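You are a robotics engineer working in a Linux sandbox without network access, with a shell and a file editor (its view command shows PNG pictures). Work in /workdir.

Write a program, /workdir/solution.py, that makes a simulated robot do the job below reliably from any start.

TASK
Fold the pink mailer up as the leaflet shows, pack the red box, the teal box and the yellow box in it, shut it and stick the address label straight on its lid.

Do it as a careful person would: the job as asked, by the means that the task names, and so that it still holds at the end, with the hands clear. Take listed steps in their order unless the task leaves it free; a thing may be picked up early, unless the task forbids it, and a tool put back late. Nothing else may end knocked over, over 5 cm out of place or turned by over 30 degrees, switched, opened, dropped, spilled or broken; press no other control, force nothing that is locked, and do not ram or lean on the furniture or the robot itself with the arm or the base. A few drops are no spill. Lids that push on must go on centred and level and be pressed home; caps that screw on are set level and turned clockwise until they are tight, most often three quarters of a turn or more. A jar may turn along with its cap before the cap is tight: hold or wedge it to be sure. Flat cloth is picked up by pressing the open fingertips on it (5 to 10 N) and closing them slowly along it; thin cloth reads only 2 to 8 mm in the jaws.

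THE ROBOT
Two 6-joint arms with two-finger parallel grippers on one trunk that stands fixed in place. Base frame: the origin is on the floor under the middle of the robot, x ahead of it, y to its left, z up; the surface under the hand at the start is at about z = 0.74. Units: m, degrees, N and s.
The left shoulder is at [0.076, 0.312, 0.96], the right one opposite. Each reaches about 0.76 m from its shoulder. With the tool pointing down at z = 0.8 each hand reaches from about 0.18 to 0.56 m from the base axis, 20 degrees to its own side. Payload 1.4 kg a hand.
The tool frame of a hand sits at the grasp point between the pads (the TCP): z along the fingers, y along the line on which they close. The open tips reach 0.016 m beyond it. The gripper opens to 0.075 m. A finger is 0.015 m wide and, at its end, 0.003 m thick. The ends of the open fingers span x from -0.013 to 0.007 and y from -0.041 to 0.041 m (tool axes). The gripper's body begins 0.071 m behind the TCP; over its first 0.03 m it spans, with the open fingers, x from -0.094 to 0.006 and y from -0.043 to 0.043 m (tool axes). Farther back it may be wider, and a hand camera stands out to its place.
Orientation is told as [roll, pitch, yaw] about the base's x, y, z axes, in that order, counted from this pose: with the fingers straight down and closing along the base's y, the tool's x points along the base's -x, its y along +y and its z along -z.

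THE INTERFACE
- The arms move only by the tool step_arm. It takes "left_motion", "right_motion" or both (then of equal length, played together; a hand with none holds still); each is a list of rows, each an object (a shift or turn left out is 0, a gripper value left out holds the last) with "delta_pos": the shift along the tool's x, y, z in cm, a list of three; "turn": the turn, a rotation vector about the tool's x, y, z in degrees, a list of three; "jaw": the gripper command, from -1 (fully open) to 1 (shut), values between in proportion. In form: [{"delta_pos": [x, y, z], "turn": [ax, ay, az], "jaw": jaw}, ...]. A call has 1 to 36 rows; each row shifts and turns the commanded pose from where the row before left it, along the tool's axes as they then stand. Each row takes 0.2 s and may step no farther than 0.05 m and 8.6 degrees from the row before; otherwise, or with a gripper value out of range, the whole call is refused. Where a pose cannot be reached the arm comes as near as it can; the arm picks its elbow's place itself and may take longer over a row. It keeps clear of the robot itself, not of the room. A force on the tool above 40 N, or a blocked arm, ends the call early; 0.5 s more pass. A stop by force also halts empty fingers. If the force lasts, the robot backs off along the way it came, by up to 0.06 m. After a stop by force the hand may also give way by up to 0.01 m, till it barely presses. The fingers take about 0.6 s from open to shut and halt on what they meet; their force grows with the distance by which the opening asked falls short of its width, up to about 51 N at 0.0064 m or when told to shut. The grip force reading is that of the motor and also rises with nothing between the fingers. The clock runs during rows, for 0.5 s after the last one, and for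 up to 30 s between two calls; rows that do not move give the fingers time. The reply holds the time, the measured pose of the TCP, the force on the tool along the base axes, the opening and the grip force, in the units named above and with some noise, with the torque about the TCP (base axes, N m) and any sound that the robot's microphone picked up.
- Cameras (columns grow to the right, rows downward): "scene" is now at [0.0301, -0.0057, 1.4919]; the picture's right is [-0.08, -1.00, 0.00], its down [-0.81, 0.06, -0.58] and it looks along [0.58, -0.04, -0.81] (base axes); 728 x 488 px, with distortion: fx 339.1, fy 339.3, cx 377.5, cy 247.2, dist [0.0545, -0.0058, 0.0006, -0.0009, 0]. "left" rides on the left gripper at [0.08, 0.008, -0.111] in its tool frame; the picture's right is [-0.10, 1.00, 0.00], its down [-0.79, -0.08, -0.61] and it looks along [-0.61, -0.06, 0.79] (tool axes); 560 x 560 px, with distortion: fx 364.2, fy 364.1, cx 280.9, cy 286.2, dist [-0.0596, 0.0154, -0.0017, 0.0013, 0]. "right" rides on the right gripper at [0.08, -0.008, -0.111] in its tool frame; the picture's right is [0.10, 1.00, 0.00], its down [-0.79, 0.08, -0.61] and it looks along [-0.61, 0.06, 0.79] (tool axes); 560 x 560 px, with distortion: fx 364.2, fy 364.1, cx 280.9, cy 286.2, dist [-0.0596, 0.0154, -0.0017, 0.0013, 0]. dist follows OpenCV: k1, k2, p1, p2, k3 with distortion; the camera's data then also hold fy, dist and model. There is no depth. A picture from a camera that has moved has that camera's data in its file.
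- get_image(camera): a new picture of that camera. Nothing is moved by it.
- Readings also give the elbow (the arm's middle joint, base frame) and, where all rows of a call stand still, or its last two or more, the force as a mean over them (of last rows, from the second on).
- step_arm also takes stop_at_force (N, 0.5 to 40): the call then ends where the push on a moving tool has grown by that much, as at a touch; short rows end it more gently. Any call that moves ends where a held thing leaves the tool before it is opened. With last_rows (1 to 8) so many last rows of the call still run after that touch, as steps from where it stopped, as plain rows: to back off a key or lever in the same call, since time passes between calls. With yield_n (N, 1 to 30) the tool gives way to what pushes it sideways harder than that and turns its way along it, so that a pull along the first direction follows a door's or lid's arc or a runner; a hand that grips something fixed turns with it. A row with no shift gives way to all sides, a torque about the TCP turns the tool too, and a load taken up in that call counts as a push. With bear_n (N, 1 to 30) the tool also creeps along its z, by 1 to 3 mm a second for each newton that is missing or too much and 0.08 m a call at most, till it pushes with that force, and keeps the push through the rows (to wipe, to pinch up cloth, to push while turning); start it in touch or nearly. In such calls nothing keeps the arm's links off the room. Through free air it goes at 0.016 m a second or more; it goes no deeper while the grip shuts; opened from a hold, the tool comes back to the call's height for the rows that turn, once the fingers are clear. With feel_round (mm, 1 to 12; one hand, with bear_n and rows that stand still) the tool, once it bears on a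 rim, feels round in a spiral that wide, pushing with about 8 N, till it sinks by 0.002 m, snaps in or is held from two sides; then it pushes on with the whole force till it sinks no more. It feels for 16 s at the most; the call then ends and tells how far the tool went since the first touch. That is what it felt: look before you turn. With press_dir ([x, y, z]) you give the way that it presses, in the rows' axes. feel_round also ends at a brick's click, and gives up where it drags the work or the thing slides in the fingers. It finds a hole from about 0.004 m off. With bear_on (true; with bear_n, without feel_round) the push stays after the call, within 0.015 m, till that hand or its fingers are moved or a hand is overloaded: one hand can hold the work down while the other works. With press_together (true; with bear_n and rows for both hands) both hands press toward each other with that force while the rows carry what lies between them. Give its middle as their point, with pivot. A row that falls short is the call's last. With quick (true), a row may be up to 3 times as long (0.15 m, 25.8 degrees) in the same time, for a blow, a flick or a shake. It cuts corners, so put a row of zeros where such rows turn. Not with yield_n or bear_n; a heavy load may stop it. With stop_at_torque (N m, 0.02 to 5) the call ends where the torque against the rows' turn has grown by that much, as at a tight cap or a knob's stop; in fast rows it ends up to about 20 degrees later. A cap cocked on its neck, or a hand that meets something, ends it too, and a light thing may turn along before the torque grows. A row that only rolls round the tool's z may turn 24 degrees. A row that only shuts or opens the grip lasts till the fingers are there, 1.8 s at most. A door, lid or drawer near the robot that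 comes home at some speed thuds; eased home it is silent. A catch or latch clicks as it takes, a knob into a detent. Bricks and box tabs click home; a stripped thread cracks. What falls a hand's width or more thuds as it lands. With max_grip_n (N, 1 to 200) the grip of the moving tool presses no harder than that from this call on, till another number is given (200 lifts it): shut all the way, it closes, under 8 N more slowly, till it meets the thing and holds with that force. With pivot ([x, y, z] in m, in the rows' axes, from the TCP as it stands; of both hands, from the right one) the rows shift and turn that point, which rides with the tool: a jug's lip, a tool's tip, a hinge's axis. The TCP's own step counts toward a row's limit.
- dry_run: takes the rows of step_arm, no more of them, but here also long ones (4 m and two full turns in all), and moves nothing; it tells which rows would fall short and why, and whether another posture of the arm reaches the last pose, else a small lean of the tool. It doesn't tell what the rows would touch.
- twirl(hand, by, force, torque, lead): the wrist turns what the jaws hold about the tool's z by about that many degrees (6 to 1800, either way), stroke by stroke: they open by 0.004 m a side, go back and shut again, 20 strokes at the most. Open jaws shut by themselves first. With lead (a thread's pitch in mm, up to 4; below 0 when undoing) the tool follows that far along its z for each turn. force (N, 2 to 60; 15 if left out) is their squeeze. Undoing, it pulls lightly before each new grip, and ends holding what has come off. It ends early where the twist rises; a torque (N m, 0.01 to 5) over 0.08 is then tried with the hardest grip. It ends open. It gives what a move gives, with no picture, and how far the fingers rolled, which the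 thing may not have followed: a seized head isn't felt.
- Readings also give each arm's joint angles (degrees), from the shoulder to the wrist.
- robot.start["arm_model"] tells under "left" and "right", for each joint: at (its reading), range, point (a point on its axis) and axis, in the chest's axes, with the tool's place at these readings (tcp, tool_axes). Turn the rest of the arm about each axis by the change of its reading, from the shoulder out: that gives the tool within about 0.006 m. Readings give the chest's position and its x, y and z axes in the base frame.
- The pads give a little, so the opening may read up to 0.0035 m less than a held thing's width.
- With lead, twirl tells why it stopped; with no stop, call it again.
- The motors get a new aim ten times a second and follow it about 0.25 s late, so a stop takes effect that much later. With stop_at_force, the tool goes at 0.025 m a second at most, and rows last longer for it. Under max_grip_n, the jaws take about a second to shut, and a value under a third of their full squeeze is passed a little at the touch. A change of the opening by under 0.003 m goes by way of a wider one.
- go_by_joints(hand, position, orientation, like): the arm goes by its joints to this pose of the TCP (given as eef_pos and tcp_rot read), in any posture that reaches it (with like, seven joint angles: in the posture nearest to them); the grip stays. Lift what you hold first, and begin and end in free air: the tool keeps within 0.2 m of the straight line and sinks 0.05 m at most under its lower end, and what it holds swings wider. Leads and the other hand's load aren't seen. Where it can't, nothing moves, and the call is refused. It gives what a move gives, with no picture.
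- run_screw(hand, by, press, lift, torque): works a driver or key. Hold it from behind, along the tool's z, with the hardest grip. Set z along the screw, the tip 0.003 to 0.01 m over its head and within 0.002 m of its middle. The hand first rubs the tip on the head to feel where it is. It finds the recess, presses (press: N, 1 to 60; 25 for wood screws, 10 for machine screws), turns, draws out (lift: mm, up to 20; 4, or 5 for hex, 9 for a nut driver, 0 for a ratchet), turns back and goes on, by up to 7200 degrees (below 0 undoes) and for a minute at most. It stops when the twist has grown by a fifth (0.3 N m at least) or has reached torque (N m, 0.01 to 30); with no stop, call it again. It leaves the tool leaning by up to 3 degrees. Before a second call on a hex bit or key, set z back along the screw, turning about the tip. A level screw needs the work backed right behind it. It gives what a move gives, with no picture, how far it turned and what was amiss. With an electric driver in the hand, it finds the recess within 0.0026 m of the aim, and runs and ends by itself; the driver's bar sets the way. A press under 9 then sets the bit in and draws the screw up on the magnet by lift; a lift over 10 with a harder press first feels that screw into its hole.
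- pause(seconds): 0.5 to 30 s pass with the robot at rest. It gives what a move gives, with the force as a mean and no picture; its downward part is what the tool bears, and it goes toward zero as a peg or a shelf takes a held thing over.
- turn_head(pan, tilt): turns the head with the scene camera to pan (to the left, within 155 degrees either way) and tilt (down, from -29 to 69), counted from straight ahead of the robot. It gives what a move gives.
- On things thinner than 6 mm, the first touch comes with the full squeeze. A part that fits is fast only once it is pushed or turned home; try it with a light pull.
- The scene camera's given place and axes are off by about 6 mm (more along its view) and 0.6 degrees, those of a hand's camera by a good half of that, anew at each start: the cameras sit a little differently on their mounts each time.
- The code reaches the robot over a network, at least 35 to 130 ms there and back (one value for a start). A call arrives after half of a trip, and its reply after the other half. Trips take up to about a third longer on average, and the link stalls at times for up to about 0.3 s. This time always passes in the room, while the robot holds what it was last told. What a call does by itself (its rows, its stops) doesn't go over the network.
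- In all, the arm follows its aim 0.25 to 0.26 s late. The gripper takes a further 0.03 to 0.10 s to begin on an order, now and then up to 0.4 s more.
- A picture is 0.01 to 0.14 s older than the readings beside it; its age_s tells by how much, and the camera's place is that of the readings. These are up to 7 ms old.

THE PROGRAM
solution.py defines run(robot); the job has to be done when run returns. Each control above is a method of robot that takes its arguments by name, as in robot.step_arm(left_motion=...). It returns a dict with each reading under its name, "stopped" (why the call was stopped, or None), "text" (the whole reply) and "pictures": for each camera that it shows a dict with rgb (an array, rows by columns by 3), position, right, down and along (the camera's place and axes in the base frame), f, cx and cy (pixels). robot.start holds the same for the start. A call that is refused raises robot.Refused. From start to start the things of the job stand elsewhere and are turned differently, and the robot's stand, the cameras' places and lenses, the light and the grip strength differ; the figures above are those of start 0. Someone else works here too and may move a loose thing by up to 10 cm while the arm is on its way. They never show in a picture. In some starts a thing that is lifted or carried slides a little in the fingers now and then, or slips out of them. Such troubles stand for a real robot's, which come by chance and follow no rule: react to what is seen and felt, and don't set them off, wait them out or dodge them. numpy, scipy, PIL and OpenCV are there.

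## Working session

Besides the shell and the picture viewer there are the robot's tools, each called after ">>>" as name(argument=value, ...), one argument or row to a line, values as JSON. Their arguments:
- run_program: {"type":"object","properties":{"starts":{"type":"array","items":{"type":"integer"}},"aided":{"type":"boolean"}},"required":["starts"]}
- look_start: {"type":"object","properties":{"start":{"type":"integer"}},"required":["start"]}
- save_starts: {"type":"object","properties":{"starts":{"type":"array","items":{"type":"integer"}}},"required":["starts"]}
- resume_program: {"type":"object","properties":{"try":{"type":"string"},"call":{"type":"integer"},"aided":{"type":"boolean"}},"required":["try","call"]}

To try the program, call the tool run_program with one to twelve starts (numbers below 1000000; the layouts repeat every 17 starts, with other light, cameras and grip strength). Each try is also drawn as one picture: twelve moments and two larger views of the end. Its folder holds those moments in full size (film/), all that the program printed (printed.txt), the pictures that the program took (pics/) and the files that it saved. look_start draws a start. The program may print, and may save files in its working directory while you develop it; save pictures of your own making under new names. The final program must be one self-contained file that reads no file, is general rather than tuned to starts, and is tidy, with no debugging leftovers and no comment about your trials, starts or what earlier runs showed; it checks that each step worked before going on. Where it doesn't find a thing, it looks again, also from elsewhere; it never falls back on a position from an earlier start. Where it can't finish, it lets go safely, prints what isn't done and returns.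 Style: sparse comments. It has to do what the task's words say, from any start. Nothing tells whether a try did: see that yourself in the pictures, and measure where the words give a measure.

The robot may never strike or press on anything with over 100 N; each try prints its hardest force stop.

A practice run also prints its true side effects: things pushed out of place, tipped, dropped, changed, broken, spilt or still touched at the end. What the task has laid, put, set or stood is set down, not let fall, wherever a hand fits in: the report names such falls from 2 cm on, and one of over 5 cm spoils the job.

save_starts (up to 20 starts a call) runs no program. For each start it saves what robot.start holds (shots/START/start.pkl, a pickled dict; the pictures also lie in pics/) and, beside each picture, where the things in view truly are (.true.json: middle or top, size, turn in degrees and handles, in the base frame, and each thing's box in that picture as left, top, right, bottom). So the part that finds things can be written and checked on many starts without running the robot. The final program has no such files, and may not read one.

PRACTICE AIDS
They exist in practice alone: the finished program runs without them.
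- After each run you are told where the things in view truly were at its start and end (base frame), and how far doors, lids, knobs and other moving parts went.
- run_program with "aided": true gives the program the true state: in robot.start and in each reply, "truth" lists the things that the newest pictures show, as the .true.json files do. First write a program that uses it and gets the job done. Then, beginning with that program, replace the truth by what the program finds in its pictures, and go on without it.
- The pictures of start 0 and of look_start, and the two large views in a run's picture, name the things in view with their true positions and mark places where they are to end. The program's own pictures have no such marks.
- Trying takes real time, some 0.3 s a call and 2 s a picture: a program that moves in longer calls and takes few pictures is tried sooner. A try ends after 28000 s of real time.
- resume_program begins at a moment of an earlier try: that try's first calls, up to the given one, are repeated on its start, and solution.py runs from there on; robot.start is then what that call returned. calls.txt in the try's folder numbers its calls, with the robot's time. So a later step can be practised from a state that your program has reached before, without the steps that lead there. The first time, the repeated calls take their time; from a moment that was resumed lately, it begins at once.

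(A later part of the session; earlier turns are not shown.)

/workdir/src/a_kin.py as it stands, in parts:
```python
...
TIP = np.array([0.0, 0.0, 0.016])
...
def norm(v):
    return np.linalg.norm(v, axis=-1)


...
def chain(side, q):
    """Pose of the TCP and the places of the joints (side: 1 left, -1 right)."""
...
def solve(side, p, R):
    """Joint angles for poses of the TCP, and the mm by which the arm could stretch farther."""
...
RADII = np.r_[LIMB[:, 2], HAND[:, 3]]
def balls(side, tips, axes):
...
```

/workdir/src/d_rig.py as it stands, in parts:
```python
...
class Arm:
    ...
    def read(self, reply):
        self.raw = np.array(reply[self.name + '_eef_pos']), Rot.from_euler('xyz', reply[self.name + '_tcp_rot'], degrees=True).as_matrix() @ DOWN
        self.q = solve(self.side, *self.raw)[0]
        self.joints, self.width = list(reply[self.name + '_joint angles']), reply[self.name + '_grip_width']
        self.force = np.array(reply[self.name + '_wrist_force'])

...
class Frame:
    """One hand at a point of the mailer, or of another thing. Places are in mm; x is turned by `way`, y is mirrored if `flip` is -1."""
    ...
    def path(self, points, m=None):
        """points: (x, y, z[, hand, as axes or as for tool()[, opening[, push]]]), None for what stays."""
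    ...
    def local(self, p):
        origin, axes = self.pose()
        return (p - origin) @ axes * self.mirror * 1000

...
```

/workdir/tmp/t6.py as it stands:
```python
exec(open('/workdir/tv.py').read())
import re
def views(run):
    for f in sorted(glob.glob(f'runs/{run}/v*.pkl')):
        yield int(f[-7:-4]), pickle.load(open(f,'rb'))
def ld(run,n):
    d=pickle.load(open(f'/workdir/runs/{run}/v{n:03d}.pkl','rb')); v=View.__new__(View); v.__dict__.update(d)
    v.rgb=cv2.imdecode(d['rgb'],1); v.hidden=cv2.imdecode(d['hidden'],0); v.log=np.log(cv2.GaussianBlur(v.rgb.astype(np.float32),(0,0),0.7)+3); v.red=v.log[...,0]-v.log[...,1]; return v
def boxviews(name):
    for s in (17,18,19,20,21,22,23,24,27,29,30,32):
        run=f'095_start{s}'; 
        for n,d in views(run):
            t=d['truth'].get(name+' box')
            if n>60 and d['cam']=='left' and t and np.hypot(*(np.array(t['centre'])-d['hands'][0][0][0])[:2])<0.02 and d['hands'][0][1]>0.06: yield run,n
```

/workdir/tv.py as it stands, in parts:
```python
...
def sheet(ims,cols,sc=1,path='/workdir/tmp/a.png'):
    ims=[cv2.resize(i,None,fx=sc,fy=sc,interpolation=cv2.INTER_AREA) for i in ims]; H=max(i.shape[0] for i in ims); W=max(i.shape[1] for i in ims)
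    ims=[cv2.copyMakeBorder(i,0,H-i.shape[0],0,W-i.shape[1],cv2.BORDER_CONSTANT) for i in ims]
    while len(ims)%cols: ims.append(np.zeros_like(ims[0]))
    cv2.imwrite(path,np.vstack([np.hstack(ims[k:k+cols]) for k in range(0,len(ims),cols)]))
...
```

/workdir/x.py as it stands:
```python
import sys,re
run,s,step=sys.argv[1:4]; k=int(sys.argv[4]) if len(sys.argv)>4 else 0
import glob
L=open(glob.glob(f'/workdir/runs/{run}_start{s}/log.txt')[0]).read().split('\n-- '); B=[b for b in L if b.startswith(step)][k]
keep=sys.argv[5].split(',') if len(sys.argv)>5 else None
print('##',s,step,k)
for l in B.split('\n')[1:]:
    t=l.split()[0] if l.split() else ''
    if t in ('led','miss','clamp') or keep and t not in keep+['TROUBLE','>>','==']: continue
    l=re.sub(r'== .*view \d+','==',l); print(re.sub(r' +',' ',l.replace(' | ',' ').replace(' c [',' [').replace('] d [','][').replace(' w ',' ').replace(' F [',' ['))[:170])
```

```bash
cd /workdir && grep -n "leant" runs/09[58]*/log.txt | cut -c1-140; head -5 runs/098_start28/calls.txt | cut -c1-300; cat src/a_kin.py | sed -n 60,181p
```

```text
runs/095_start19/log.txt:211:   >> ['right hand out of reach, approached as far as the arm can: row 10 (row 10: joint 4 at its end (1 is at 
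runs/095_start19/log.txt:213:   >> ['left hand out of reach, approached as far as the arm can: row 3 (row 3: the arm would meet the other ar
runs/095_start19/log.txt:214:   >> ['the left upper arm leant on something, up to 6 N']
runs/095_start20/log.txt:139:   >> ['the left forearm leant on something, up to 5 N']
runs/095_start27/log.txt:327:   >> ['the left forearm leant on something, up to 5 N']
runs/095_start27/log.txt:329:   >> ['the left forearm leant on something, up to 5 N']
runs/095_start27/log.txt:330:   >> ['the left forearm leant on something, up to 8 N']
runs/098_start28/log.txt:103:   >> ['the right forearm leant on something, up to 5 N']
runs/098_start28/log.txt:380:   >> ['the left forearm leant on something, up to 6 N']
runs/098_start28/log.txt:382:   >> ['the left forearm leant on something, up to 6 N']
runs/098_start37/log.txt:498:   >> ['the left forearm leant on something, up to 26 N', 'stopped in row 14 (left hand): the arm was blocked; 
runs/098_start41/log.txt:457:   >> ['the left forearm leant on something, up to 12 N', 'stopped in row 14 (left hand): the arm was blocked; 
runs/098_start44/log.txt:467:   >> ['the left forearm leant on something, up to 6 N']
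runs/098_start44/log.txt:469:   >> ['the left forearm leant on something, up to 9 N']
runs/098_start44/log.txt:500:   >> ['the right forearm leant on something, up to 21 N']
1 1.1 s turn_head
2 2.8 s step_arm
3 3.6 s go_by_joints
4 4.4 s go_by_joints
5 4.5 s get_image

def wrap(deg):
    return (deg + 180) % 360 - 180


def norm(v):
    return np.linalg.norm(v, axis=-1)


def tool(heading, lean_x=0.0, lean_y=0.0, nod=0.0):
    """Fingers down, heel towards `heading`; the wrist leans towards x and y, and by `nod` to the camera's side."""
    return turn([-lean_y, lean_x, 0]) @ turn(Z, heading) @ DOWN @ turn(Y, -nod)


def axes_of(hand):
    return tool(*hand) if isinstance(hand, tuple) else hand


def shoulder(side):
    return np.array([0.06, 0.3 * side, 0.96])


def chain(side, q):
    """Pose of the TCP and the places of the joints (side: 1 left, -1 right)."""
    a, b, c, d, e, f = np.radians(q)
    u = unit(-side * q[0])
    n = np.array([-u[1], u[0], 0.0])
    fore = b + c - np.pi / 2
    pitch = fore + d
    joints = [shoulder(side) + 0.02 * u]
    for length, slope in ((UPPER, b - np.pi / 2), (FORE, fore - KNEE), (LINK, pitch)):
        joints.append(joints[-1] + length * (np.cos(slope) * u - np.sin(slope) * Z))
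    back = -np.sin(pitch) * u - np.cos(pitch) * Z
    z = np.sin(e) * (np.cos(pitch) * u - np.sin(pitch) * Z) - side * np.cos(e) * n
    x = np.cos(f) * back - side * np.sin(f) * np.cross(z, back)
    R = np.array([x, np.cross(z, x), z]).T
    return joints[3] + R @ WRIST, R, np.array(joints)


def solve(side, p, R):
    """Joint angles for poses of the TCP, and the mm by which the arm could stretch farther."""
    w = p - R @ WRIST - shoulder(side)
    a = bearing(w)
    u = unit(a)
    x, z = R[..., 0], R[..., 2]
    swing = np.arcsin(np.clip(dot(z, unit(a + 90)), -1, 1))
    pitch = np.arctan2(-z[..., 2], dot(z, u))
    r, h = dot(w, u) - 0.02 - LINK * np.cos(pitch), w[..., 2] + LINK * np.sin(pitch)
    d = np.hypot(r, h)
    b = np.pi / 2 - np.arctan2(h, r) - np.arccos(np.clip((UPPER ** 2 + d * d - FORE ** 2) / (2 * UPPER * d), -1, 1))
    fore = KNEE - np.arctan2(h - UPPER * np.cos(b), r - UPPER * np.sin(b))
    back = -np.sin(pitch)[..., None] * u - np.cos(pitch)[..., None] * Z
    roll = np.arctan2(dot(x, np.cross(z, back)), dot(x, back))
    q = np.stack([np.radians(-side * a), b, np.pi / 2 + fore - b, pitch - fore, np.pi / 2 + side * swing, -side * roll], -1)
    return np.degrees(q), (UPPER + FORE - 0.012 - d) * 1000


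def sag(side, q, error):
    joints = chain(side, q)[2]
    return error[:6] + np.r_[0, error[9:12] * ((joints[3] - joints[:3]) @ unit(-side * q[0])) / 0.3, 0, 0]


def true_pose(side, q, error):
    p, R, _ = chain(side, q + sag(side, q, error))
    tilt = turn([*error[12:14], 0])
    return shoulder(side) + tilt @ (p - shoulder(side)) + error[6:9], tilt @ R


def true_joints(side, p, R, error):
    tilt = turn([*error[12:14], 0]).T
    q = solve(side, shoulder(side) + tilt @ (p - error[6:9] - shoulder(side)), tilt @ R)[0]
    return q - sag(side, q, error)


def corners(xs, ys, zs):
    return np.array([[x, y, z] for x in xs for y in ys for z in zs], float)


def rod(a, b, r):
    return np.vstack([p + r * np.vstack([np.eye(3), -np.eye(3), corners(*[(-0.58, 0.58)] * 3)]) for p in (a, b)])


def hand_parts(width):
    """Convex pieces in the tool frame: finger ends, finger roots, body, then motor and camera."""
    profile = [(0.0, 0.007, 0.0025), (0.026, 0.028, 0.006), (0.045, 0.052, 0.014), (0.064, 0.094, 0.022), (0.087, 0.094, 0.022)]
    parts = [np.vstack([corners((-x, 0.007), (s * width / 2, s * (width / 2 + t)), (0.016 - h,)) for h, x, t in piece])
             for piece in (profile[:2], profile[1:3], profile[2:]) for s in (1, -1)]
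    return parts + [corners((-0.094, 0.006), (-0.043, 0.043), (-0.071, -0.101)),
                    rod([-0.044, 0, -0.11], [-0.044, 0, -0.17], 0.032),
                    rod([0.087, 0, -0.12], [0.087, 0, -0.122], 0.02), rod([0.08, 0, -0.125], [-0.02, 0, -0.125], 0.007)]


# balls that fill an arm, in mm: three along the forearm, three at the wrist, then the hand from its motor to its tip
LIMB = np.array([(-165, 45, 45), (-91, 29, 43), (-19, 8, 47), (-61, 5, 49), (-3, 1, 36), (-2, 63, 39)]) / 1000
HAND = np.array([(-43, 0, -171, 34), (-43, 0, -135, 28), (90, 0, -136, 18), (30, 0, -140, 12), (-75, 0, -98, 24), (-12, 0, -100, 24), (-82, 50, -75, 15),
                 (-82, -50, -75, 15), (-30, 35, -80, 18), (-30, -35, -80, 18), (-22, 0, -48, 30), (-10, 0, -26, 19), (-2, 0, -6, 8)]) / 1000
RADII = np.r_[LIMB[:, 2], HAND[:, 3]]


def balls(side, tips, axes):
    q = np.radians(solve(side, tips - axes @ TIP, axes)[0])
    u = unit(-side * np.degrees(q[..., :1]))
    fore = q[..., 1:2] + q[..., 2:3] - np.pi / 2
    slope = np.repeat(np.concatenate([fore - KNEE, fore + q[..., 3:4]], -1), 3, -1)[..., None]
    along, across = np.cos(slope) * u - np.sin(slope) * Z, np.sin(slope) * u + np.cos(slope) * Z
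    ends = (tips - axes @ (TIP + WRIST))[..., None, :] - along[..., 3:4, :] * np.repeat([LINK, 0], 3)[:, None]
    return np.concatenate([ends + along * LIMB[:, :1] + across * LIMB[:, 1:2], HAND[:, :3] @ np.swapaxes(axes, -1, -2) + tips[..., None, :]], -2)


def off_trunk(C):
    """The least gap between an arm's balls and the platform or the arms' feet."""
    x, y, z = np.moveaxis(C, -1, 0)
    platform = norm(np.maximum(np.stack([x - 0.165, abs(y) - 0.462, z - 0.862], -1), 0))
    foot = norm(np.maximum(np.stack([x - 0.105, abs(abs(y) - 0.3) - 0.053, z - 1.005], -1), 0))
    return (np.minimum(platform, foot) - RADII).min(-1)


def between(A, B, count=None):
    """The least gap between the balls of the two arms."""
    A, B, r = A[..., :count, :], B[..., :count, :], RADII[:count]
    squares = dot(A, A)[..., None] + dot(B, B)[..., None, :] - 2 * A @ np.swapaxes(B, -1, -2)
    return (np.sqrt(abs(squares)) - r - r[:, None]).min((-1, -2))
```

```bash
cd /workdir && cat > tmp/u1.py <<'E'
exec(open('/workdir/tmp/t6.py').read())
ims=[]
for run,ns in (('098_start28',(103,104,105)),('098_start44',(121,122,123)),('098_start36',(103,104,105))):
    for n in ns:
        v=ld(run,n); ims.append(v.rgb[:,:,::-1].copy())
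        (p,R),w=v.hands[0]; print(run,n,v.cam,p,solve(1,p-R@TIP,R)[0])
sheet(ims,3,0.7)
E
python3 tmp/u1.py
```

```text
098_start28 103 scene [0.3668 0.2689 0.8148] [ -4.3196  15.9171 123.0917  39.5882  59.6582 -88.6884]
098_start28 104 left [ 0.3762 -0.0691  0.8325] [ 42.4514  54.3436  56.1733  65.6938  59.3114 -64.1   ]
098_start28 105 scene [ 0.3762 -0.0691  0.8325] [ 42.4514  54.3436  56.1733  65.6938  59.3114 -64.1   ]
098_start44 121 scene [0.4101 0.2503 0.8128] [ 14.7026  15.7417 124.9865  19.4355 112.7532  46.9372]
098_start44 122 left [ 0.4046 -0.0364  0.8322] [ 37.2051  58.1371  49.2831  73.8091  58.4112 -73.2802]
098_start44 123 scene [ 0.4046 -0.0364  0.8322] [ 37.2051  58.1371  49.2831  73.8091  58.4112 -73.2802]
098_start36 103 scene [0.3716 0.3423 0.8133] [  1.8196  15.4271 124.1518  35.0125 119.4971  78.6476]
098_start36 104 left [0.3614 0.0163 0.8319] [ 34.7644  35.5509  89.5935  49.5908  59.0119 -59.9655]
098_start36 105 scene [0.3614 0.0163 0.8319] [ 34.7644  35.5509  89.5935  49.5908  59.0119 -59.9655]
```

View /workdir/tmp/a.png

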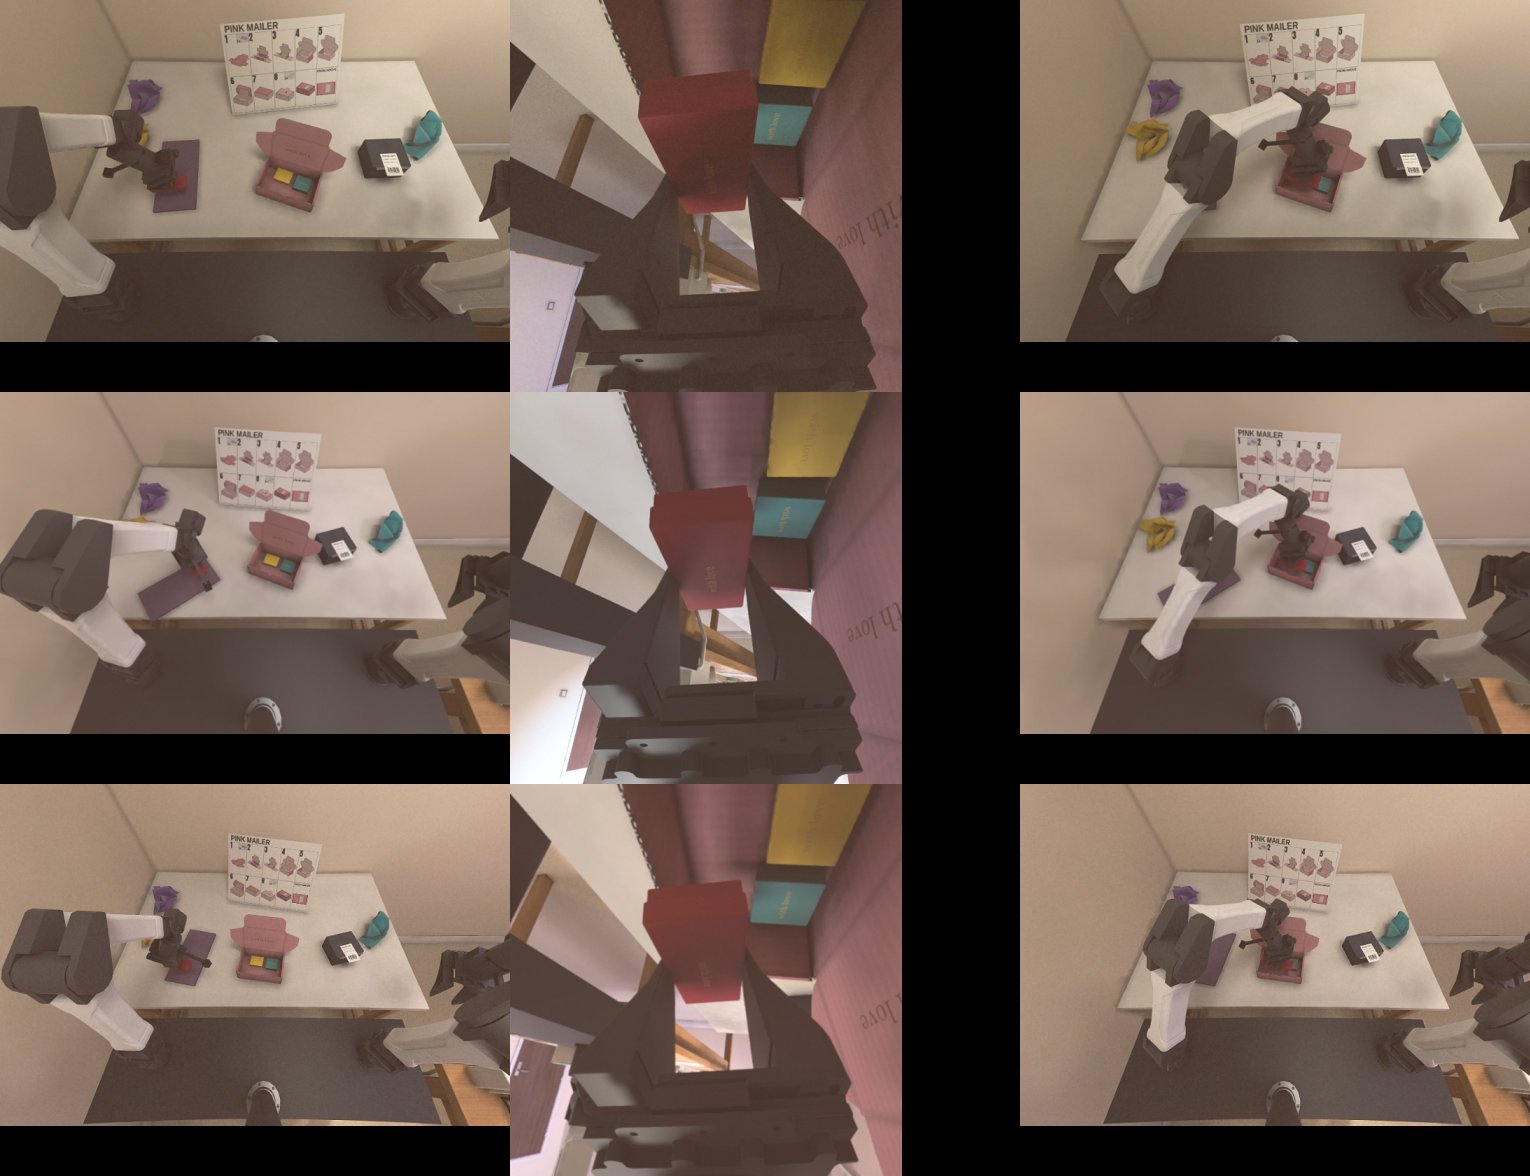

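```bash
cd /workdir && sed -n 1,58p src/a_kin.py | grep -n "UPPER\|LOW\|HIGH\|WRIST\|TIP\|LAG\|STIFF"; cat > tmp/u2.py <<'E'
exec(open('/workdir/tmp/t6.py').read())
np.set_printoptions(precision=1)
def gaps(side,p,R):
    C=balls(side,p[None],R[None])[0]
    G=norm(C[:3,None]-C[6:])-RADII[:3,None]-RADII[6:]
    return G.min(0)*1000
class R_: pass
for run,n in (('098_start28',104),('098_start44',122),('098_start36',104)):
    v=ld(run,n); rig=R_(); rig.mailer=v.state
    m=Frame(rig,None)
    for z in (92,39,13):
        p,R=m.path([(-23,-4,z,(-90,10,0,30))])[0][:2]; q=solve(1,p-R@TIP,R)[0]
        print(run,z,q,gaps(1,p,R)[:10])
    for dq in (5,10,15):
        q2=q-[0,0,0,dq,0,0]; P,Q,_=chain(1,q2); print('   ',dq,m.local(P+Q@TIP)-[-23,-4,13],gaps(1,P+Q@TIP,Q)[:10])
# all views: min gap
out=[]
for run in sorted(glob.glob('runs/098*')):
    for n,d in views(run[5:]):
        for k,((p,R),w) in enumerate(d['hands']):
            g=gaps(1-2*k,p,R); out.append((g[2:].min(),g[2:].argmin()+2,run[5:],n,k,solve(1-2*k,p-R@TIP,R)[0]))
for o in sorted(out,key=lambda o:o[0])[:14]: print(*o)
E
python3 tmp/u2.py; sed -n 95,106p runs/098_start28/log.txt | cut -c1-150; sed -n 322,331p runs/095_start27/log.txt | cut -c1-150;  sed -n 135,141p runs/095_start20/log.txt | cut -c1-150
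```

```text
17:TIP = np.array([0.0, 0.0, 0.016])
18:WRIST = np.array([0.044, 0.0, 0.1662])
19:UPPER, FORE, KNEE, LINK = 0.264, np.hypot(0.245, 0.06), np.arctan2(0.06, 0.245), 0.0741
20:LOW = np.array([-148, -88, 2, -88, 2, -118.0])
21:HIGH = np.array([173, 118, 175, 88, 178, 118.0])
22:STIFF = np.array([80, 80, 80, 10, 10, 10.0])
23:LAG = np.array([0.23, 0.85, 0.6, 0.52, 0.53, 0.47])
098_start28 92 [ 43.4  54.6  56.   65.5  58.7 -63.1] [ 16.1  54.6 142.3 101.4  90.2 100.6 137.6 119.  129.4 116.2]
098_start28 39 [ 43.4  57.8  62.2  56.1  58.7 -63.1] [ 18.4  56.9 145.1 104.2  92.2 103.2 139.1 121.3 131.5 118.9]
098_start28 13 [ 43.4  60.1  63.9  52.1  58.7 -63.1] [ 19.3  57.8 146.3 105.3  92.9 104.2 139.6 122.2 132.3 120. ]
    5 [20.1 -8.6  0.7] [ 20.3  58.9 147.6 106.6  93.8 105.4 140.1 123.3 133.2 121.3]
    10 [ 40.1 -17.1   3.3] [ 21.1  59.7 148.9 107.8  94.5 106.4 140.4 124.3 133.9 122.5]
    15 [ 59.8 -25.6   7.8] [ 21.9  60.5 150.1 108.9  95.1 107.4 140.7 125.1 134.5 123.6]
098_start44 92 [ 37.3  59.3  47.1  75.   58.6 -73.3] [ 13.5  51.9 143.2 101.2  86.6  98.7 133.  116.7 126.2 114.7]
098_start44 39 [ 37.3  61.8  54.4  65.1  58.6 -73.3] [ 16.3  54.7 146.2 104.2  89.1 101.7 134.9 119.4 128.7 117.8]
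098_start44 13 [ 37.3  63.9  56.4  61.1  58.6 -73.3] [ 17.3  55.7 147.4 105.4  90.  102.9 135.6 120.5 129.6 119.1]
    5 [21.3 -5.5 -0.7] [ 18.4  56.9 148.7 106.8  91.  104.2 136.3 121.8 130.7 120.5]
    10 [ 42.5 -11.    0.5] [ 19.5  58.  150.  108.   92.  105.4 136.9 123.  131.6 121.9]
    15 [ 63.6 -16.4   3.7] [ 20.5  59.  151.2 109.2  92.8 106.5 137.3 124.1 132.4 123.1]
098_start36 92 [ 34.8  36.6  87.9  49.9  59.  -59.7] [ 19.7  58.3 145.5 104.9  93.8 104.4 140.8 122.8 132.9 120.2]
098_start36 39 [ 34.8  41.7  92.4  40.3  59.  -59.7] [ 21.4  60.1 148.  107.3  95.2 106.5 141.5 124.6 134.4 122.5]
098_start36 13 [ 34.8  44.8  93.7  35.9  59.  -59.7] [ 22.   60.7 149.1 108.3  95.7 107.3 141.7 125.3 134.9 123.4]
    5 [19.6 -9.6  1.2] [ 22.7  61.4 150.2 109.3  96.1 108.1 141.8 126.1 135.4 124.3]
    10 [ 39.1 -19.1   4.2] [ 23.1  61.9 151.2 110.2  96.4 108.8 141.8 126.7 135.7 125.2]
    15 [ 58.3 -28.4   9.2] [ 23.5  62.3 152.1 110.9  96.6 109.3 141.6 127.3 135.9 125.9]
33.54839459168123 3 098_start46 143 1 [  5.   42.3 149.6 -74.8  27.7  66.3]
33.652683639572075 3 098_start46 137 1 [  4.9  42.4 149.3 -74.2  27.6  66. ]
33.81556424778706 3 098_start46 125 1 [  4.7  42.3 149.4 -73.8  27.5  65.6]
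33.920579398868085 3 098_start46 149 1 [  4.9  41.9 149.4 -74.   27.7  65.9]
34.00785069847848 3 098_start46 131 1 [  5.2  42.1 149.5 -74.2  28.1  66.2]
34.264830552889535 3 098_start46 142 1 [  5.2  35.5 150.3 -69.   27.6  65.9]
34.384071203458596 3 098_start46 124 1 [  4.8  35.5 150.5 -68.2  27.1  65.1]
34.38459188300077 3 098_start46 136 1 [  5.2  34.9 150.  -67.8  27.3  65.5]
34.50396553867427 3 098_start33 148 1 [  4.6  43.1 147.3 -75.9  30.4  68.8]
34.50396553867427 3 098_start33 149 1 [  4.6  43.1 147.3 -75.9  30.4  68.8]
34.59855666652345 3 098_start46 130 1 [  5.7  35.3 150.8 -69.3  28.   66.1]
34.84205469947771 3 098_start46 148 1 [  5.   35.1 150.  -67.6  27.6  65.2]
35.17751440808267 3 098_start33 147 1 [  6.2  43.2 146.4 -76.5  32.1  70.6]
35.20864951786944 3 098_start25 136 1 [ 12.8  48.7 119.6 -49.9  26.2  64.5]
swing    r c [60 -54 51] d [-5 -1 -1] w 0 F [1 2 -1] | M411,25,-70 BW92 FW53 TF4
swing    r c [48 -54 50] d [-2 -2 -2] w 0 F [1 -2 1] | M411,25,-70 BW102 FW53 TF4
swing    r c [30 -54 43] d [-2 -1 -2] w 0 F [3 -3 1] | M411,25,-70 BW123 FW53 LID-2 RLW-9 TF4
swing    r c [22 -54 36] d [2 -2 1] w 0 F [4 -3 5] | M411,25,-70 BW128 FW53 LID-11 RLW-11 TF4
bear     r c [22 -54 34] d [0 -2 1] w 0 F [3 0 7] | M411,25,-70 BW132 FW53 LID-18 RLW-13 TF4
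gone     l c [-153 -59 110] d [5 5 3] w 0 F [1 0 0] | M381,99,-68 BW78 FW52 LID-4 TF4
over     r c [10 -53 19] d [4 1 -13] w 0 F [1 0 1] | M380,100,-68 BW76 FW52 LID-5 TF7
      z 4.28
   >> ['the right forearm leant on something, up to 5 N']
back     r c [177 -55 142] d [0 0 0] w 0 F [1 1 -1] | M380,100,-68 BW61 FW52 LID-4 TF7
   look 50 s [-32.1 74.2 2] LBE1 LFE3 RBE0 RFE0 B61 F7 F51 LID-5 210 0.72 | M380,100,-68 BW61 FW52
== fold the back wall (not yet): call 182 t 282.7 view 50 M380,100,-68 BW61 FW52 
   miss left [3.1 7 2.6] [0.3 -0.1 0]
   look 81 s [0.3 0.1 -1.3] LBE91 LFE78 LI90 LO88 LT89 B86 F2 LID-4 520 0.96 | M416,-66,-22 RWT87
   ways 1 0 25.46
   miss left [-12.1 -8.7 1.2] [-3 2.1 -0.9]
   peek 82 l [0.4 -0.8 0] e [0 0 -0.8 0.1 0 0] 122 0.8 | M416,-66,-22
   >> ['the left forearm leant on something, up to 5 N']
top      l c [1 86 64] d [3 -1 -11] w 0 F [-1 0 2] | M418,-64,-24/4 BW85 LLW-2 LID-4 RWT87
   >> ['the left forearm leant on something, up to 5 N']
   >> ['the left forearm leant on something, up to 8 N']
top      l c [1 86 64] d [-9 4 -48] w 0 F [0 -1 5] | M380,0,-46/28 BW84 LLW-2 LID-8 RIW93
swing    l c [-17 -56 24] d [-3 -1 3] w 0 F [-5 0 4] | M422,-159,-68 BW76 FW143 LBE-13 LFE-9 RBE-13 RFE-9
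   >> ['left hand out of reach, approached as far as the arm can: row 1 (row 1: the arm would meet the other arm; short by 0.012 m and 0.0 degrees)']
back     l c [-107 -57 92] d [85 1 -61] w 0 F [2 0 2] | M422,-159,-68 BW76 FW139 LBE-13 LFE-6 RBE-13 RFE-6
!! route right 13 3 [0 13] 7.31 7.31 41.32 88 17.69
   >> ['the left forearm leant on something, up to 5 N']
   miss left [34.8 -81.3 -64.5] [1.4 -0.2 1]
   look 53 s [15.8 -30.7 12] LBE-9 LFE2 RBE-26 RFE-0 B74 F-1 F66 LID-11 445 0.98 | M438,-189,-56 RBE-13
```

```bash
cd /workdir && for s in 33 41 36; do python3 x.py 098 $s 'stick the label' 0 | sed -e 's/BW9[01] //' -e 's/LID9[12] //' -e 's/TF8[789]//' -e 's/ t\[.* a\[/ a[/' -e "s/{'name.*//" | cut -c1-130 | grep -v "^ look\|^carry\|^goal"; done;  python3 x.py 098 46 'stick the label' 0 | cut -c1-130; grep -n "40 N" runs/098*/log.txt | cut -c1-110
```

```text
## 33 stick the label 0
 ways 0 0 10.5
 label [396 -443.9 -14] [5.5 7.6 7.9 7.5]
 label [396.1 -441.1 -13.7] [9.1 8.1 9.1 10]
 slope 40
peeled r [-344 -153 145][-1 -1 2] 0.4 [1 0 0] M360,-58,66 
 label [387.5 -59 66.1] [3.9 6.4 3.5 0]
t[24 -41 12]-90/0? y[32 26 11]-180/0? r[-23 12 11]177/0? a[8 -21 84]-1/19
 off [2.3 8.6 -0.1]
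 label [383 -67.5 66] [3.7 6.3 3.7 0]
t[24 -41 12]-90/0? y[32 26 11]-180/0? r[-23 12 11]177/0? a[0 -21 82]0/19
 off [-2.2 0.1 -0.3]
 peek 149 l [0.9 -3.2 0.2] e [0 0.1 1.5 0 0.1 0] 114 0.83 M360,-58,66
lay r [-32 -26 69][1 -1 1] 0.4 [0 0 -2] M360,-58,66 
t[24 -41 12]-90/0? y[32 26 11]-180/0? r[-23 12 11]177/0? a[0 -26 68]0/2
dab l [-3 -24 60][3 2 1] 0 [1 2 5] M360,-58,66 
out r [-78 -26 73][1 0 1] 10.3 [0 0 -2] M360,-58,66 

dab l [-1 -24 60][1 1 1] 0 [1 -1 10] M360,-58,66 
 >> ['stopped in row 3 (left hand): the force on the tool passed its limit at 40 N (the readings are from after the stop); the com
TROUBLE stopped in row 3 (left hand): the force on the tool passed its limit at 40 N (the readings are from after the stop); the c
== M360,-58,66  a[0 -26 62]0/2
## 41 stick the label 0
 ways 0 0 17.66
 label [354.1 -494.3 -30.4] [6.2 8.4 8.5 7.7]
 label [353.5 -492.1 -30.2] [8.9 8.3 9.2 10]
 slope 52
peeled r [-421 -85 145][0 -2 6] 0.3 [0 -1 -1] M330,-66,79 
 label [337.4 -48.1 78.3] [4.5 6.4 3.8 2.6]
t[30 -41 12]1/0? y[25 26 11]86/0? r[-23 -4 11]2/0? a[9 -19 81]0/19
 off [-3.2 6 -1.6]
 label [340.5 -54.1 80.6] [3.6 6.6 3.5 2.7]
t[30 -41 12]1/0? y[25 26 11]86/0? r[-23 -4 11]2/0? a[4 -24 80]2/19
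 off [-0.1 0 0.7]
 peek 142 l [1.3 -4.8 -0.3] e [-0.1 0.2 2.8 0 0.1 0] 105 0.77 M330,-66,79
lay r [-29 -27 68][1 0 2] 0.3 [0 1 0] M330,-66,79 
t[29 -41 12]1/0? y[24 26 11]86/0? r[-24 -5 11]2/0? a[2 -27 66]0/2
dab l [-5 -24 59][3 1 2] 0 [2 0 8] M330,-66,79 
out r [-75 -27 72][1 0 -1] 10.2 [2 0 -2] M330,-66,79 

dab l [-3 -24 59][4 1 2] 0 [1 1 10] M330,-66,79 
dab l [2 -24 59][1 3 2] 0 [1 1 9] M330,-66,79 
dab l [7 -24 59][1 3 2] 0 [0 0 8] M330,-66,79 
dab l [12 -24 59][0 3 3] 0 [-1 -1 9] M330,-66,79 
dab l [17 -24 59][0 3 3] 0 [0 -1 10] M330,-66,79 
dab l [22 -24 59][-2 2 3] 0 [1 2 8] M330,-66,79 
dab l [27 -24 59][-1 3 3] 0 [0 -1 9] M330,-66,79 
dab l [32 -24 59][-1 3 4] 0 [1 0 9] M330,-66,79 
dab l [-7 -24 59][4 1 2] 0 [2 2 9] M330,-66,79 
 >> ['stopped in row 3 (left hand): the force on the tool passed its limit at 40 N (the readings are from after the stop); the com
TROUBLE stopped in row 3 (left hand): the force on the tool passed its limit at 40 N (the readings are from after the stop); the c
== M330,-66,79  a[1 -27 63]1/2
## 36 stick the label 0
 ways 0 0 11.17
 label [428.6 -347.5 14.7] [7.4 7.2 5.6 2.5]
 label [428.6 -346.7 15.4] [8.3 8.4 8.2 10]
 slope 24
peeled r [-350 -120 145][-2 -1 4] 0.3 [0 0 -2] M351,9,79 LWT87 
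 label [365.5 7.7 79.7] [4.1 7 3.6 0]
t[28 -41 12]-179/0? y[27 26 11]-179/0? r[-27 -2 11]4/0? a[0 -17 84]1/19
 off [-4.3 -0.4 0.2]
 peek 131 l [4.4 -4.5 -0.1] e [-0.2 0.2 4.2 -0.1 0 0] 70 0.56 M351,9,79
lay r [-23 -26 68][-1 2 1] 0.3 [0 1 0] M351,9,79 LWT87 
t[27 -42 12]-179/0? y[26 25 11]-179/0? r[-28 -2 11]4/0? a[0 -25 69]0/2
dab l [0 -22 61][6 1 0] 0 [1 -1 9] M351,9,79 LWT87 
out r [-69 -26 72][-1 4 0] 10.3 [0 -1 -1] M351,9,79 LWT87 

dab l [2 -22 61][4 2 0] 0 [1 0 11] M351,9,79 LWT87 
dab l [7 -22 61][2 2 0] 0 [1 0 7] M351,9,79 LWT87 
dab l [12 -22 61][1 4 0] 0 [0 -1 10] M351,9,79 LWT87 
dab l [17 -22 61][3 4 0] 0 [1 1 9] M351,9,79 LWT87 
dab l [22 -22 61][2 4 0] 0 [1 -1 9] M351,9,79 LWT87 
dab l [27 -22 61][3 5 1] 0 [0 -2 10] M351,9,79 LWT87 
dab l [32 -22 61][1 5 1] 0 [1 0 8] M351,9,79 LWT87 
dab l [37 -22 61][-1 5 1] 0 [2 1 9] M351,9,79 LWT87 
dab l [-2 -22 61][4 3 0] 0 [1 0 9] M351,9,79 LWT87 
dab l [-7 -22 61][4 0 0] 0 [1 0 10] M351,9,79 LWT87 
dab l [-12 -22 61][5 -1 -1] 0 [3 0 10] M351,9,79 LWT87 
dab l [-17 -22 61][5 1 -1] 0 [2 1 10] M351,9,79 LWT87 
dab l [-22 -22 61][4 2 -1] 0 [1 0 11] M351,9,79 LWT87 
dab l [-27 -22 61][4 0 -1] 0 [1 -2 10] M351,9,79 LWT87 
dab l [-32 -22 61][6 3 -1] 0 [2 -1 9] M351,9,79 LWT87 
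dab l [-37 -22 61][6 1 -1] 0 [1 -1 9] M351,9,79 LWT87 

 label [371.3 4.8 77.7] [3.8 4 3.7 4.2]
 stuck [-1.1 -2 0] -1.21 a[-1 -24 62]0/2
== M351,9,79 LWT87  a[-1 -24 62]0/2

## 46 stick the label 0
 ways 0 0 10.81
 label [310.4 -466.1 -29] [6.5 8.4 7.6 8.7]
 label [311.2 -465.3 -28.7] [7.2 7.6 8.7 9.9]
 slope 40
!! room right -2 None
!! room right -1 None
!! room right -1 None
peeled r [-381 -81 145][-2 -1 4] 0 [-2 0 -1] M339,-63,70 BW91 LID82 TF101
 look 123 s [0 0.1 0.1] 416 0.99 M339,-63,70 
 look 124 s [-0.5 -0.4 -0.5] 329 0.97 M339,-63,70 
 label [340.7 -52.7 54.8] [0.5 0.1 0.1 0.1]
t[20 -40 12]85/0? y[25 24 11]85/0? r[-27 4 11]-4/0? a[-386 -109 75]-99/1
TROUBLE the label is not in the hand M339,-63,70 BW91 LID82 TF101
 look 126 s [0.4 0.4 0.6] 412 0.99 M339,-63,70 
== M339,-63,70 BW91 LID82 TF101 t[20 -40 12]85/0? y[25 24 11]85/0? r[-27 4 11]-4/0? a[-386 -109 75]-99/1
runs/098_start25/log.txt:29:   >> ['stopped in row 9 (right hand): the force on the tool passed its limit at 4
runs/098_start26/log.txt:67:   >> ['stopped in row 9 (right hand): the force on the tool passed its limit at 4
runs/098_start28/log.txt:24:   >> ['stopped in row 1 (right hand): the force on the tool passed its limit at 4
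runs/098_start28/log.txt:34:   >> ['stopped in row 9 (right hand): the force on the tool passed its limit at 4
runs/098_start31/log.txt:28:   >> ['stopped in row 1 (right hand): the force on the tool passed its limit at 4
runs/098_start33/log.txt:29:   >> ['stopped in row 2 (right hand): the force on the tool passed its limit at 4
runs/098_start33/log.txt:38:   >> ['stopped in row 1 (right hand): the force on the tool passed its limit at 4
runs/098_start33/log.txt:547:   >> ['stopped in row 3 (left hand): the force on the tool passed its limit at 4
runs/098_start33/log.txt:548:TROUBLE stopped in row 3 (left hand): the force on the tool passed its limit at 4
runs/098_start37/log.txt:620:   >> ['stopped in row 3 (left hand): the force on the tool passed its limit at 4
runs/098_start37/log.txt:621:TROUBLE stopped in row 3 (left hand): the force on the tool passed its limit at 4
runs/098_start41/log.txt:518:   >> ['stopped in row 3 (left hand): the force on the tool passed its limit at 4
runs/098_start41/log.txt:519:TROUBLE stopped in row 3 (left hand): the force on the tool passed its limit at 4
runs/098_start44/log.txt:66:   >> ['stopped in row 9 (left hand): the force on the tool passed its limit at 40
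```

```bash
cd /workdir; grep -hi "hardest" runs/098*/printed.txt | head -12; cat src/h_fold.py; python3 x.py 098 28 'raise the front' 0 | cut -c1-140
```

```text
def arc(radius, deg):
    return np.array([radius * np.cos(np.radians(deg)), 0, radius * np.sin(np.radians(deg))])


def ways(rig, creases, points, arms=None, alone=0):
    return [Way(Frame(rig, arm, *crease, flip), points, alone) for crease in creases for arm in arms or rig.arms for flip in (1, -1)]


def holds(rig, spots, hands, berth=0):
    options = [Way(Frame(rig, arm), [(x - 22, y, 95, hand, SHUT), (x, y, 0)], 1, berth) for arm in rig.arms for x, y in spots for hand in hands]
    return [way for way in options if keeps_off(way, 1, rig.mailer, NAMES[1:5])] or options


def bearing_on(x, y, z, force):
    """Points that let a fingertip land before it begins to press."""
    return [(x, y, z, None, None, (0, 0, -f)) for f in (0, 1.5, 3, force)]


def press(hold, force):
    above, (x, y, _) = hold.points
    hold.frame.reach(above)
    check(hold.frame)
    hold.frame.go((x, y, 60), (x, y, 12), free=True)
    hold.frame.go(*bearing_on(x, y, 0, force), speed=0.05, tag='press')


def swing(m, hand, radius, until, most, force=0.5):
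    """Turns a panel about its crease with a fingertip that keeps to its arc and pushes as hard as it must. Gives the angle reached."""
    deg = bearing(m.tip()[::2])
    for _ in range(14):
        if deg > until or force > most or norm(m.tip()[::2]) > 64 > 120 - deg:
            break
        goal = min(deg + 20, until + 6)
        force += (goal - deg) / 50
        push = arc(force, goal + 90) - arc(goal < 60, goal)
        m.go((*arc(np.interp(goal, [5, 30, 60], [57, 52, radius]), goal), hand, None, tuple(push)), speed=0.08, tag='swing')
        deg = bearing(m.tip()[::2])
        force += np.clip((goal - deg) / 8, -1, 2)
    return deg


EDGES = {'front': (61.5, [(-56, v, 180) for v in (-45, 45)]), 'flap': (56.2, [(227.3, v, 0) for v in (-35, 35)])}


def pinch_job(rig, name):
    length, creases = EDGES[name]
    return [ways(rig, creases, [(length - 35, 0, 0, (90, 0, 0)), (length + 3, 0, 0), (length - 42, 0, 20, (90, -40, 0))])]


def pinch(m, length, lean):
    """One fingertip bears on the card by the crease, the other grips the free edge and is rolled up with it.
    Gives the opening, less the panel's length, before and after the roll."""
    arm, x = m.arm, length - 32.5
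    m.go((x, 0, 20, (90, lean, 0)), (x, 0, 9), speed=0.05, free=True)
    m.go(*bearing_on(x, 0, -1, 27 - m.rig.tries), speed=0.04)
    for force in (16, 20, 25):
        m.go((x, 0, -1, None, length / 1000 - 0.014), wait=3, max_grip_n=force, tag='squeeze')
        slack = arm.width * 1000 - length
        if slack < 8:
            break
    inner = TIP + Y * m.flip * arm.width / 2
    m.go((m.tip()[0] - arm.width * 500, 0, 0, (90, -42, 0), None, (0, 0, -25)), spin=25, max_grip_n=12, point=inner, tag='rolled')
    return slack, arm.width * 1000 - length


def raise_edge(rig, name, later):
    arrange(rig, later, pinch_job(rig, name))
    m, length = arrange(rig, pinch_job(rig, name), later)[0].frame, EDGES[name][0]
    arm, lean, shapes = m.arm, 0.7, [{name: 18}, {name: 0}]
    above = (length - 32, 0, 45, (90, 0, 0), OPEN)
    m.reach(above)
    check(m)
    rig.expect(*shapes, {name: 40})
    for _ in range(6):
        slack = grip = -20
        with suppress(Stop):
            slack, grip = pinch(m, length, lean)
        x, _, z = m.local(arm.aim()[0] + arm.aim()[1] @ (TIP - arm.point))
        m.go((x, 0, z, None, arm.width, FREE), (x + 10, 0, z + 12, None, OPEN))
        m.go((x + 12, 0, 55), above, max_grip_n=200, free=True)
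        fit = sight(m, shapes)
        note('   pinch', lean, slack, grip, angles())
        if not fit or grip > -7 or fit.state[name] > 11:
            break
        lean = np.clip(lean + (-1.2 if slack < -2 else 0.7), -2, 3.5)
    m.go((length - 20, 0, 80))
    overlook(rig)
    return rig.mailer[name] > 9


def front_job(rig):
    sweep = [(76, 0, 5), (56, 0, 5), *[arc(49, a) for a in (45, 80, 115, 150)], (-62, 0, 25)]
    work = [Way(Frame(rig, arm, -56, 58 * end, 180, flip), [(76, 0, 70, (90, lean, -aside * end * flip), SHUT), *sweep], 1)
            for lean, aside in ((28, 0), (26, 13)) for end in (1, -1) for arm in rig.arms for flip in (1, -1)]
    if rig.mailer['back'] < 20:
        spots, leans = [(32, v) for v in (-55, 55)], ((25, 0), (15, 20), (15, -20), (0, 30), (0, -30))
    else:
        spots, leans = [(20, v) for v in (-70, 70)], ((-4, 0), (-4, 14), (-4, -14), (-4, 28), (-4, -28))
    return [work, holds(rig, spots, [(h, *lean) for h in (90, -90) for lean in leans], 0.015)]


def front_wall(rig, until):
    """Swings the front wall up to an angle, from which it springs back about half way."""
    if rig.mailer['front'] < 9 and not raise_edge(rig, 'front', front_job(rig)):
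        return
    work, hold = arrange(rig, front_job(rig), *([ears_job(rig, 1)] if rig.mailer['back'] > 20 else []))
    m, (above, start, under, *_), rest = work.frame, work.points, (until - 7) * 0.55
    m.reach(above)
    press(hold, 16)
    check(m)
    m.go(start, speed=0.08, free=True)
    rig.expect({'front': rest, 'Lfront ear': -3, 'Rfront ear': -3}, {'front': rig.mailer['front']})
    m.go(under if rig.mailer['front'] < 35 else arc(54, 25), speed=0.08)
    deg = swing(m, None, 49 if until < 100 else 46, until, 12)
    m.go((*arc(49, deg - 15), None, None, FREE), *[arc(52, a) for a in range(int(deg) - 40, 60, -30)], (50, 0, 90), tag='back')
    x, y, _ = hold.points[1]
    hold.frame.go((x, y, 0, None, None, FREE), (x - 10, y, 100), free=True)
    overlook(rig)
    if rig.mailer['front'] > rest - 14 and deg > until - 8:
        rig.mailer['front'] = np.clip(rig.mailer['front'], rest - 3, rest + 3)
        return True


SCOOP = [(224, 0, 10, (90, 25, 0), 0.036), (193, 0, 11), (185, 0, 50), (166, 0, 97, (90, 25, 0, 22))]
LIFT = [(deg, (90, lean, 0, 22)) for deg, lean in ((30, 25), (48, 22), (66, 15), (85, 5), (104, -4))]
BEHIND = [(190, 0, 175, (90, 25, 0, 22), SHUT), (212, 0, 125), (205, 0, 60, (90, 30, 0)), (180, 0, 14, (90, 33, 0)), (135, 0, 12), (60, 0, 32), arc(48, 68)]
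OVER = [(*arc(48, 85), (90, 30, 0)), (*arc(48, 118), (90, 22, 0)), arc(48, 135)]


def back_job(rig):
    return [ways(rig, [(56, v, 0) for v in (-55, -25, 25, 55)], [arc(48, 166).tolist() + [OVER[1][3]], *SCOOP, *[(*arc(208, deg), hand) for deg, hand in LIFT], *BEHIND, *OVER], alone=1),
            holds(rig, [(-12, v) for v in (-55, 55)], [(h, x, y) for h in (70, 90, 110, -70, -90, -110) for x, y in ((-26, 0), (-24, 20), (-24, -20))])]


def pull_up(m):
    """Scoops up the flap, and pulls the lid and the back wall upright by it."""
    m.go(SCOOP[0], speed=0.08, free=True)
    m.go(*SCOOP[1:], speed=0.08, tag='scoop')
    clamp(m, (176, 0, 91))
    for deg, hand in LIFT:
        m.go((*arc(norm(m.tip()[::2]), deg), hand, None, tuple(arc(2, deg))), speed=0.1)
    radius = norm(m.tip()[::2])
    m.go((*arc(radius, 85), (90, 8, 0, 22), None, FREE), (*arc(radius, 68), (90, 20, 0, 22)))
    m.go((*arc(radius, 68), None, 0.03), arc(radius + 50, 62), tag='off')
    if not look(m.rig, [{'back': 38, 'lid': 2, 'flap': 4}, {'back': 2, 'lid': 0, 'flap': 15}, {'back': 5, 'lid': 50, 'flap': 0}]) or m.rig.mailer['back'] < 20:
        raise Trouble('the back wall did not stay up')


def back_wall(rig):
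    """Lifts the back wall, then pushes it over from behind."""
    flat = rig.mailer['back'] < 20
    if flat and rig.mailer['flap'] < 9 and not raise_edge(rig, 'flap', back_job(rig)):
        return
    work, hold = arrange(rig, back_job(rig))
    m = work.frame
    m.reach((SCOOP[0][0], 0, 60, *SCOOP[0][3:]) if flat else (240, 0, 170, *BEHIND[0][3:]))
    press(hold, 13)
    check(m)
    ears = {side + 'back ear': -5 for side in 'LR'}
    rig.expect({'back': 84, 'lid': -8, 'flap': 2, **ears}, {'back': 45, 'lid': 0, 'flap': 3}, {'back': 0, 'lid': 0, 'flap': 15})
    if flat:
        pull_up(m)
    wider = max(0, arc(227, rig.mailer['back'])[0] - 174)
    m.go(*[(x + wider, *rest) for x, *rest in BEHIND[:4]], free=True, tag='behind')
    m.go(*BEHIND[4:], speed=0.08, tag='up')
    swing(m, OVER[0][3], 49, 95, 9, 2.2)
    deg = swing(m, OVER[1][3], 49, 130, 14, 3.5)
    x, y, _ = hold.points[1]
    if deg > 122:
        m.go((*arc(48, deg + 5), None, None, (-4, 0, -6)), tag='bear')
        hold.frame.go((x, y, 3, None, None, FREE), (x - 36, y, 75), (x - 140, y, 110), tag='gone')
        for force in (8, 13, 17, 20, 22, 24, 26, 28, 30):
            m.go((*arc(50, 160 if force == 8 else 166), None, None, (-2, 0, -force)), speed=0.08, tag='over')
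            note('      z', m.tip()[2])
            if m.tip()[2] < 11 - force / 4:
                break
        m.go((*arc(48, 160), None, None, (0, 0, -2)), (*arc(48, 140), None, None, FREE))
    m.go((*arc(50, 115), None, None, FREE), (*arc(52, 85), (90, 30, 0)), arc(60, 50), (90, 0, 50), (120, 0, 140), tag='back')
    if deg <= 122:
        raise Trouble('the back wall could not be pushed over')
    overlook(rig)
    return rig.mailer['back'] > 83 - 3 * rig.tries
## 28 raise the front 0
goal [410 -60 -30] -0.8 17.29 20
drag [-25 175 0] [25 -175 0] 25
 look 29 s [0 0 0] 206 0.95 M423,3,-33 
dragged l [-10 112 0][0 4 2] 0 [1 3 6] M413,-47,-32 
 look 30 s [-5.5 -5.5 -1.3] 293 1 M413,-47,-32 
 ways 1 22 12.47
 ways 3 0 12.21
 peek 31 r [-1.7 -0.8 -0.1] e [0.1 0 0.2 -0.1 -0.1 0] 65 0.92 M413,-47,-32
 >> ['stopped in row 1 (right hand): the force on the tool passed its limit at 40 N (the readings are from after the stop); the commanded po
 peek 32 r [-1.9 -2.6 -0.5] e [0.1 0.1 0.9 0 0 0] F4 63 0.9 M411,-46,-32
 pinch 0.7 -20 -20 
squeeze r [-86 -48 -2][1 -1 -2] 69.9 [-2 -1 29] M410,-46,-32 
squeeze r [-86 -48 -2][1 -1 -2] 69.7 [-3 0 30] M410,-46,-32 
squeeze r [-86 -48 -2][1 -1 -2] 69.2 [-2 0 30] M410,-46,-32 
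rolled r [-50 -48 -1][10 2 -7] 47.6 [0 -1 25] M410,-45,-32 FW8
 peek 33 r [-3.6 0.4 -0.4] e [0.1 0 0.3 0 0.1 0] F10 58 0.82 M410,-45,-32
 pinch -0.5 7.7 -13.9 FW8
squeeze r [-89 -46 -1][0 -4 -3] 67.8 [-1 0 28] M409,-44,-32 FW8
 >> ['stopped in row 9 (right hand): the force on the tool passed its limit at 40 N (the readings are from after the stop); the commanded po
 peek 34 r [-4.4 0.6 -0.6] e [0.2 0 -0.1 0 0 0] F20 56 0.79 M409,-45,-32
 pinch 0.2 -20 -20 FW19
 look 35 s [-3.3 1.6 -0.5] F14 292 1 M409,-45,-32 FW19
 ways 1 22 12.47
 peek 36 r [-0.8 1.2 -0.1] e [0 0 0 -0.3 -0.1 0] 113 0.98 M409,-45,-32
press r [31 -54 0][-1 -2 0] 0 [0 -1 18] M409,-45,-32 FW19
 peek 37 l [1.5 1 0] e [-0.1 0 1.4 0 -0.1 0] 83 0.82 M409,-45,-32
swing l [-105 60 18][-1 -1 -1] 0 [-3 1 0] M409,-45,-32 FW32
swing l [-94 60 31][2 -1 1] 0 [-5 0 1] M410,-45,-33 FW52
swing l [-78 60 42][5 -1 1] 0 [-4 1 0] M410,-45,-33 FW73
swing l [-57 60 48][-1 -1 -4] 0 [-3 0 0] M410,-45,-33 
swing l [-45 60 47][0 -1 -4] 0 [-2 1 0] M410,-45,-33 FW108
back l [-105 60 89][6 1 3] 0 [1 0 0] M410,-45,-33 FW53
 look 38 s [0.2 0 -0.1] LFE4 RFE-2 F49 278 0.97 M410,-45,-33 FW53
== M410,-45,-33 FW53 
```

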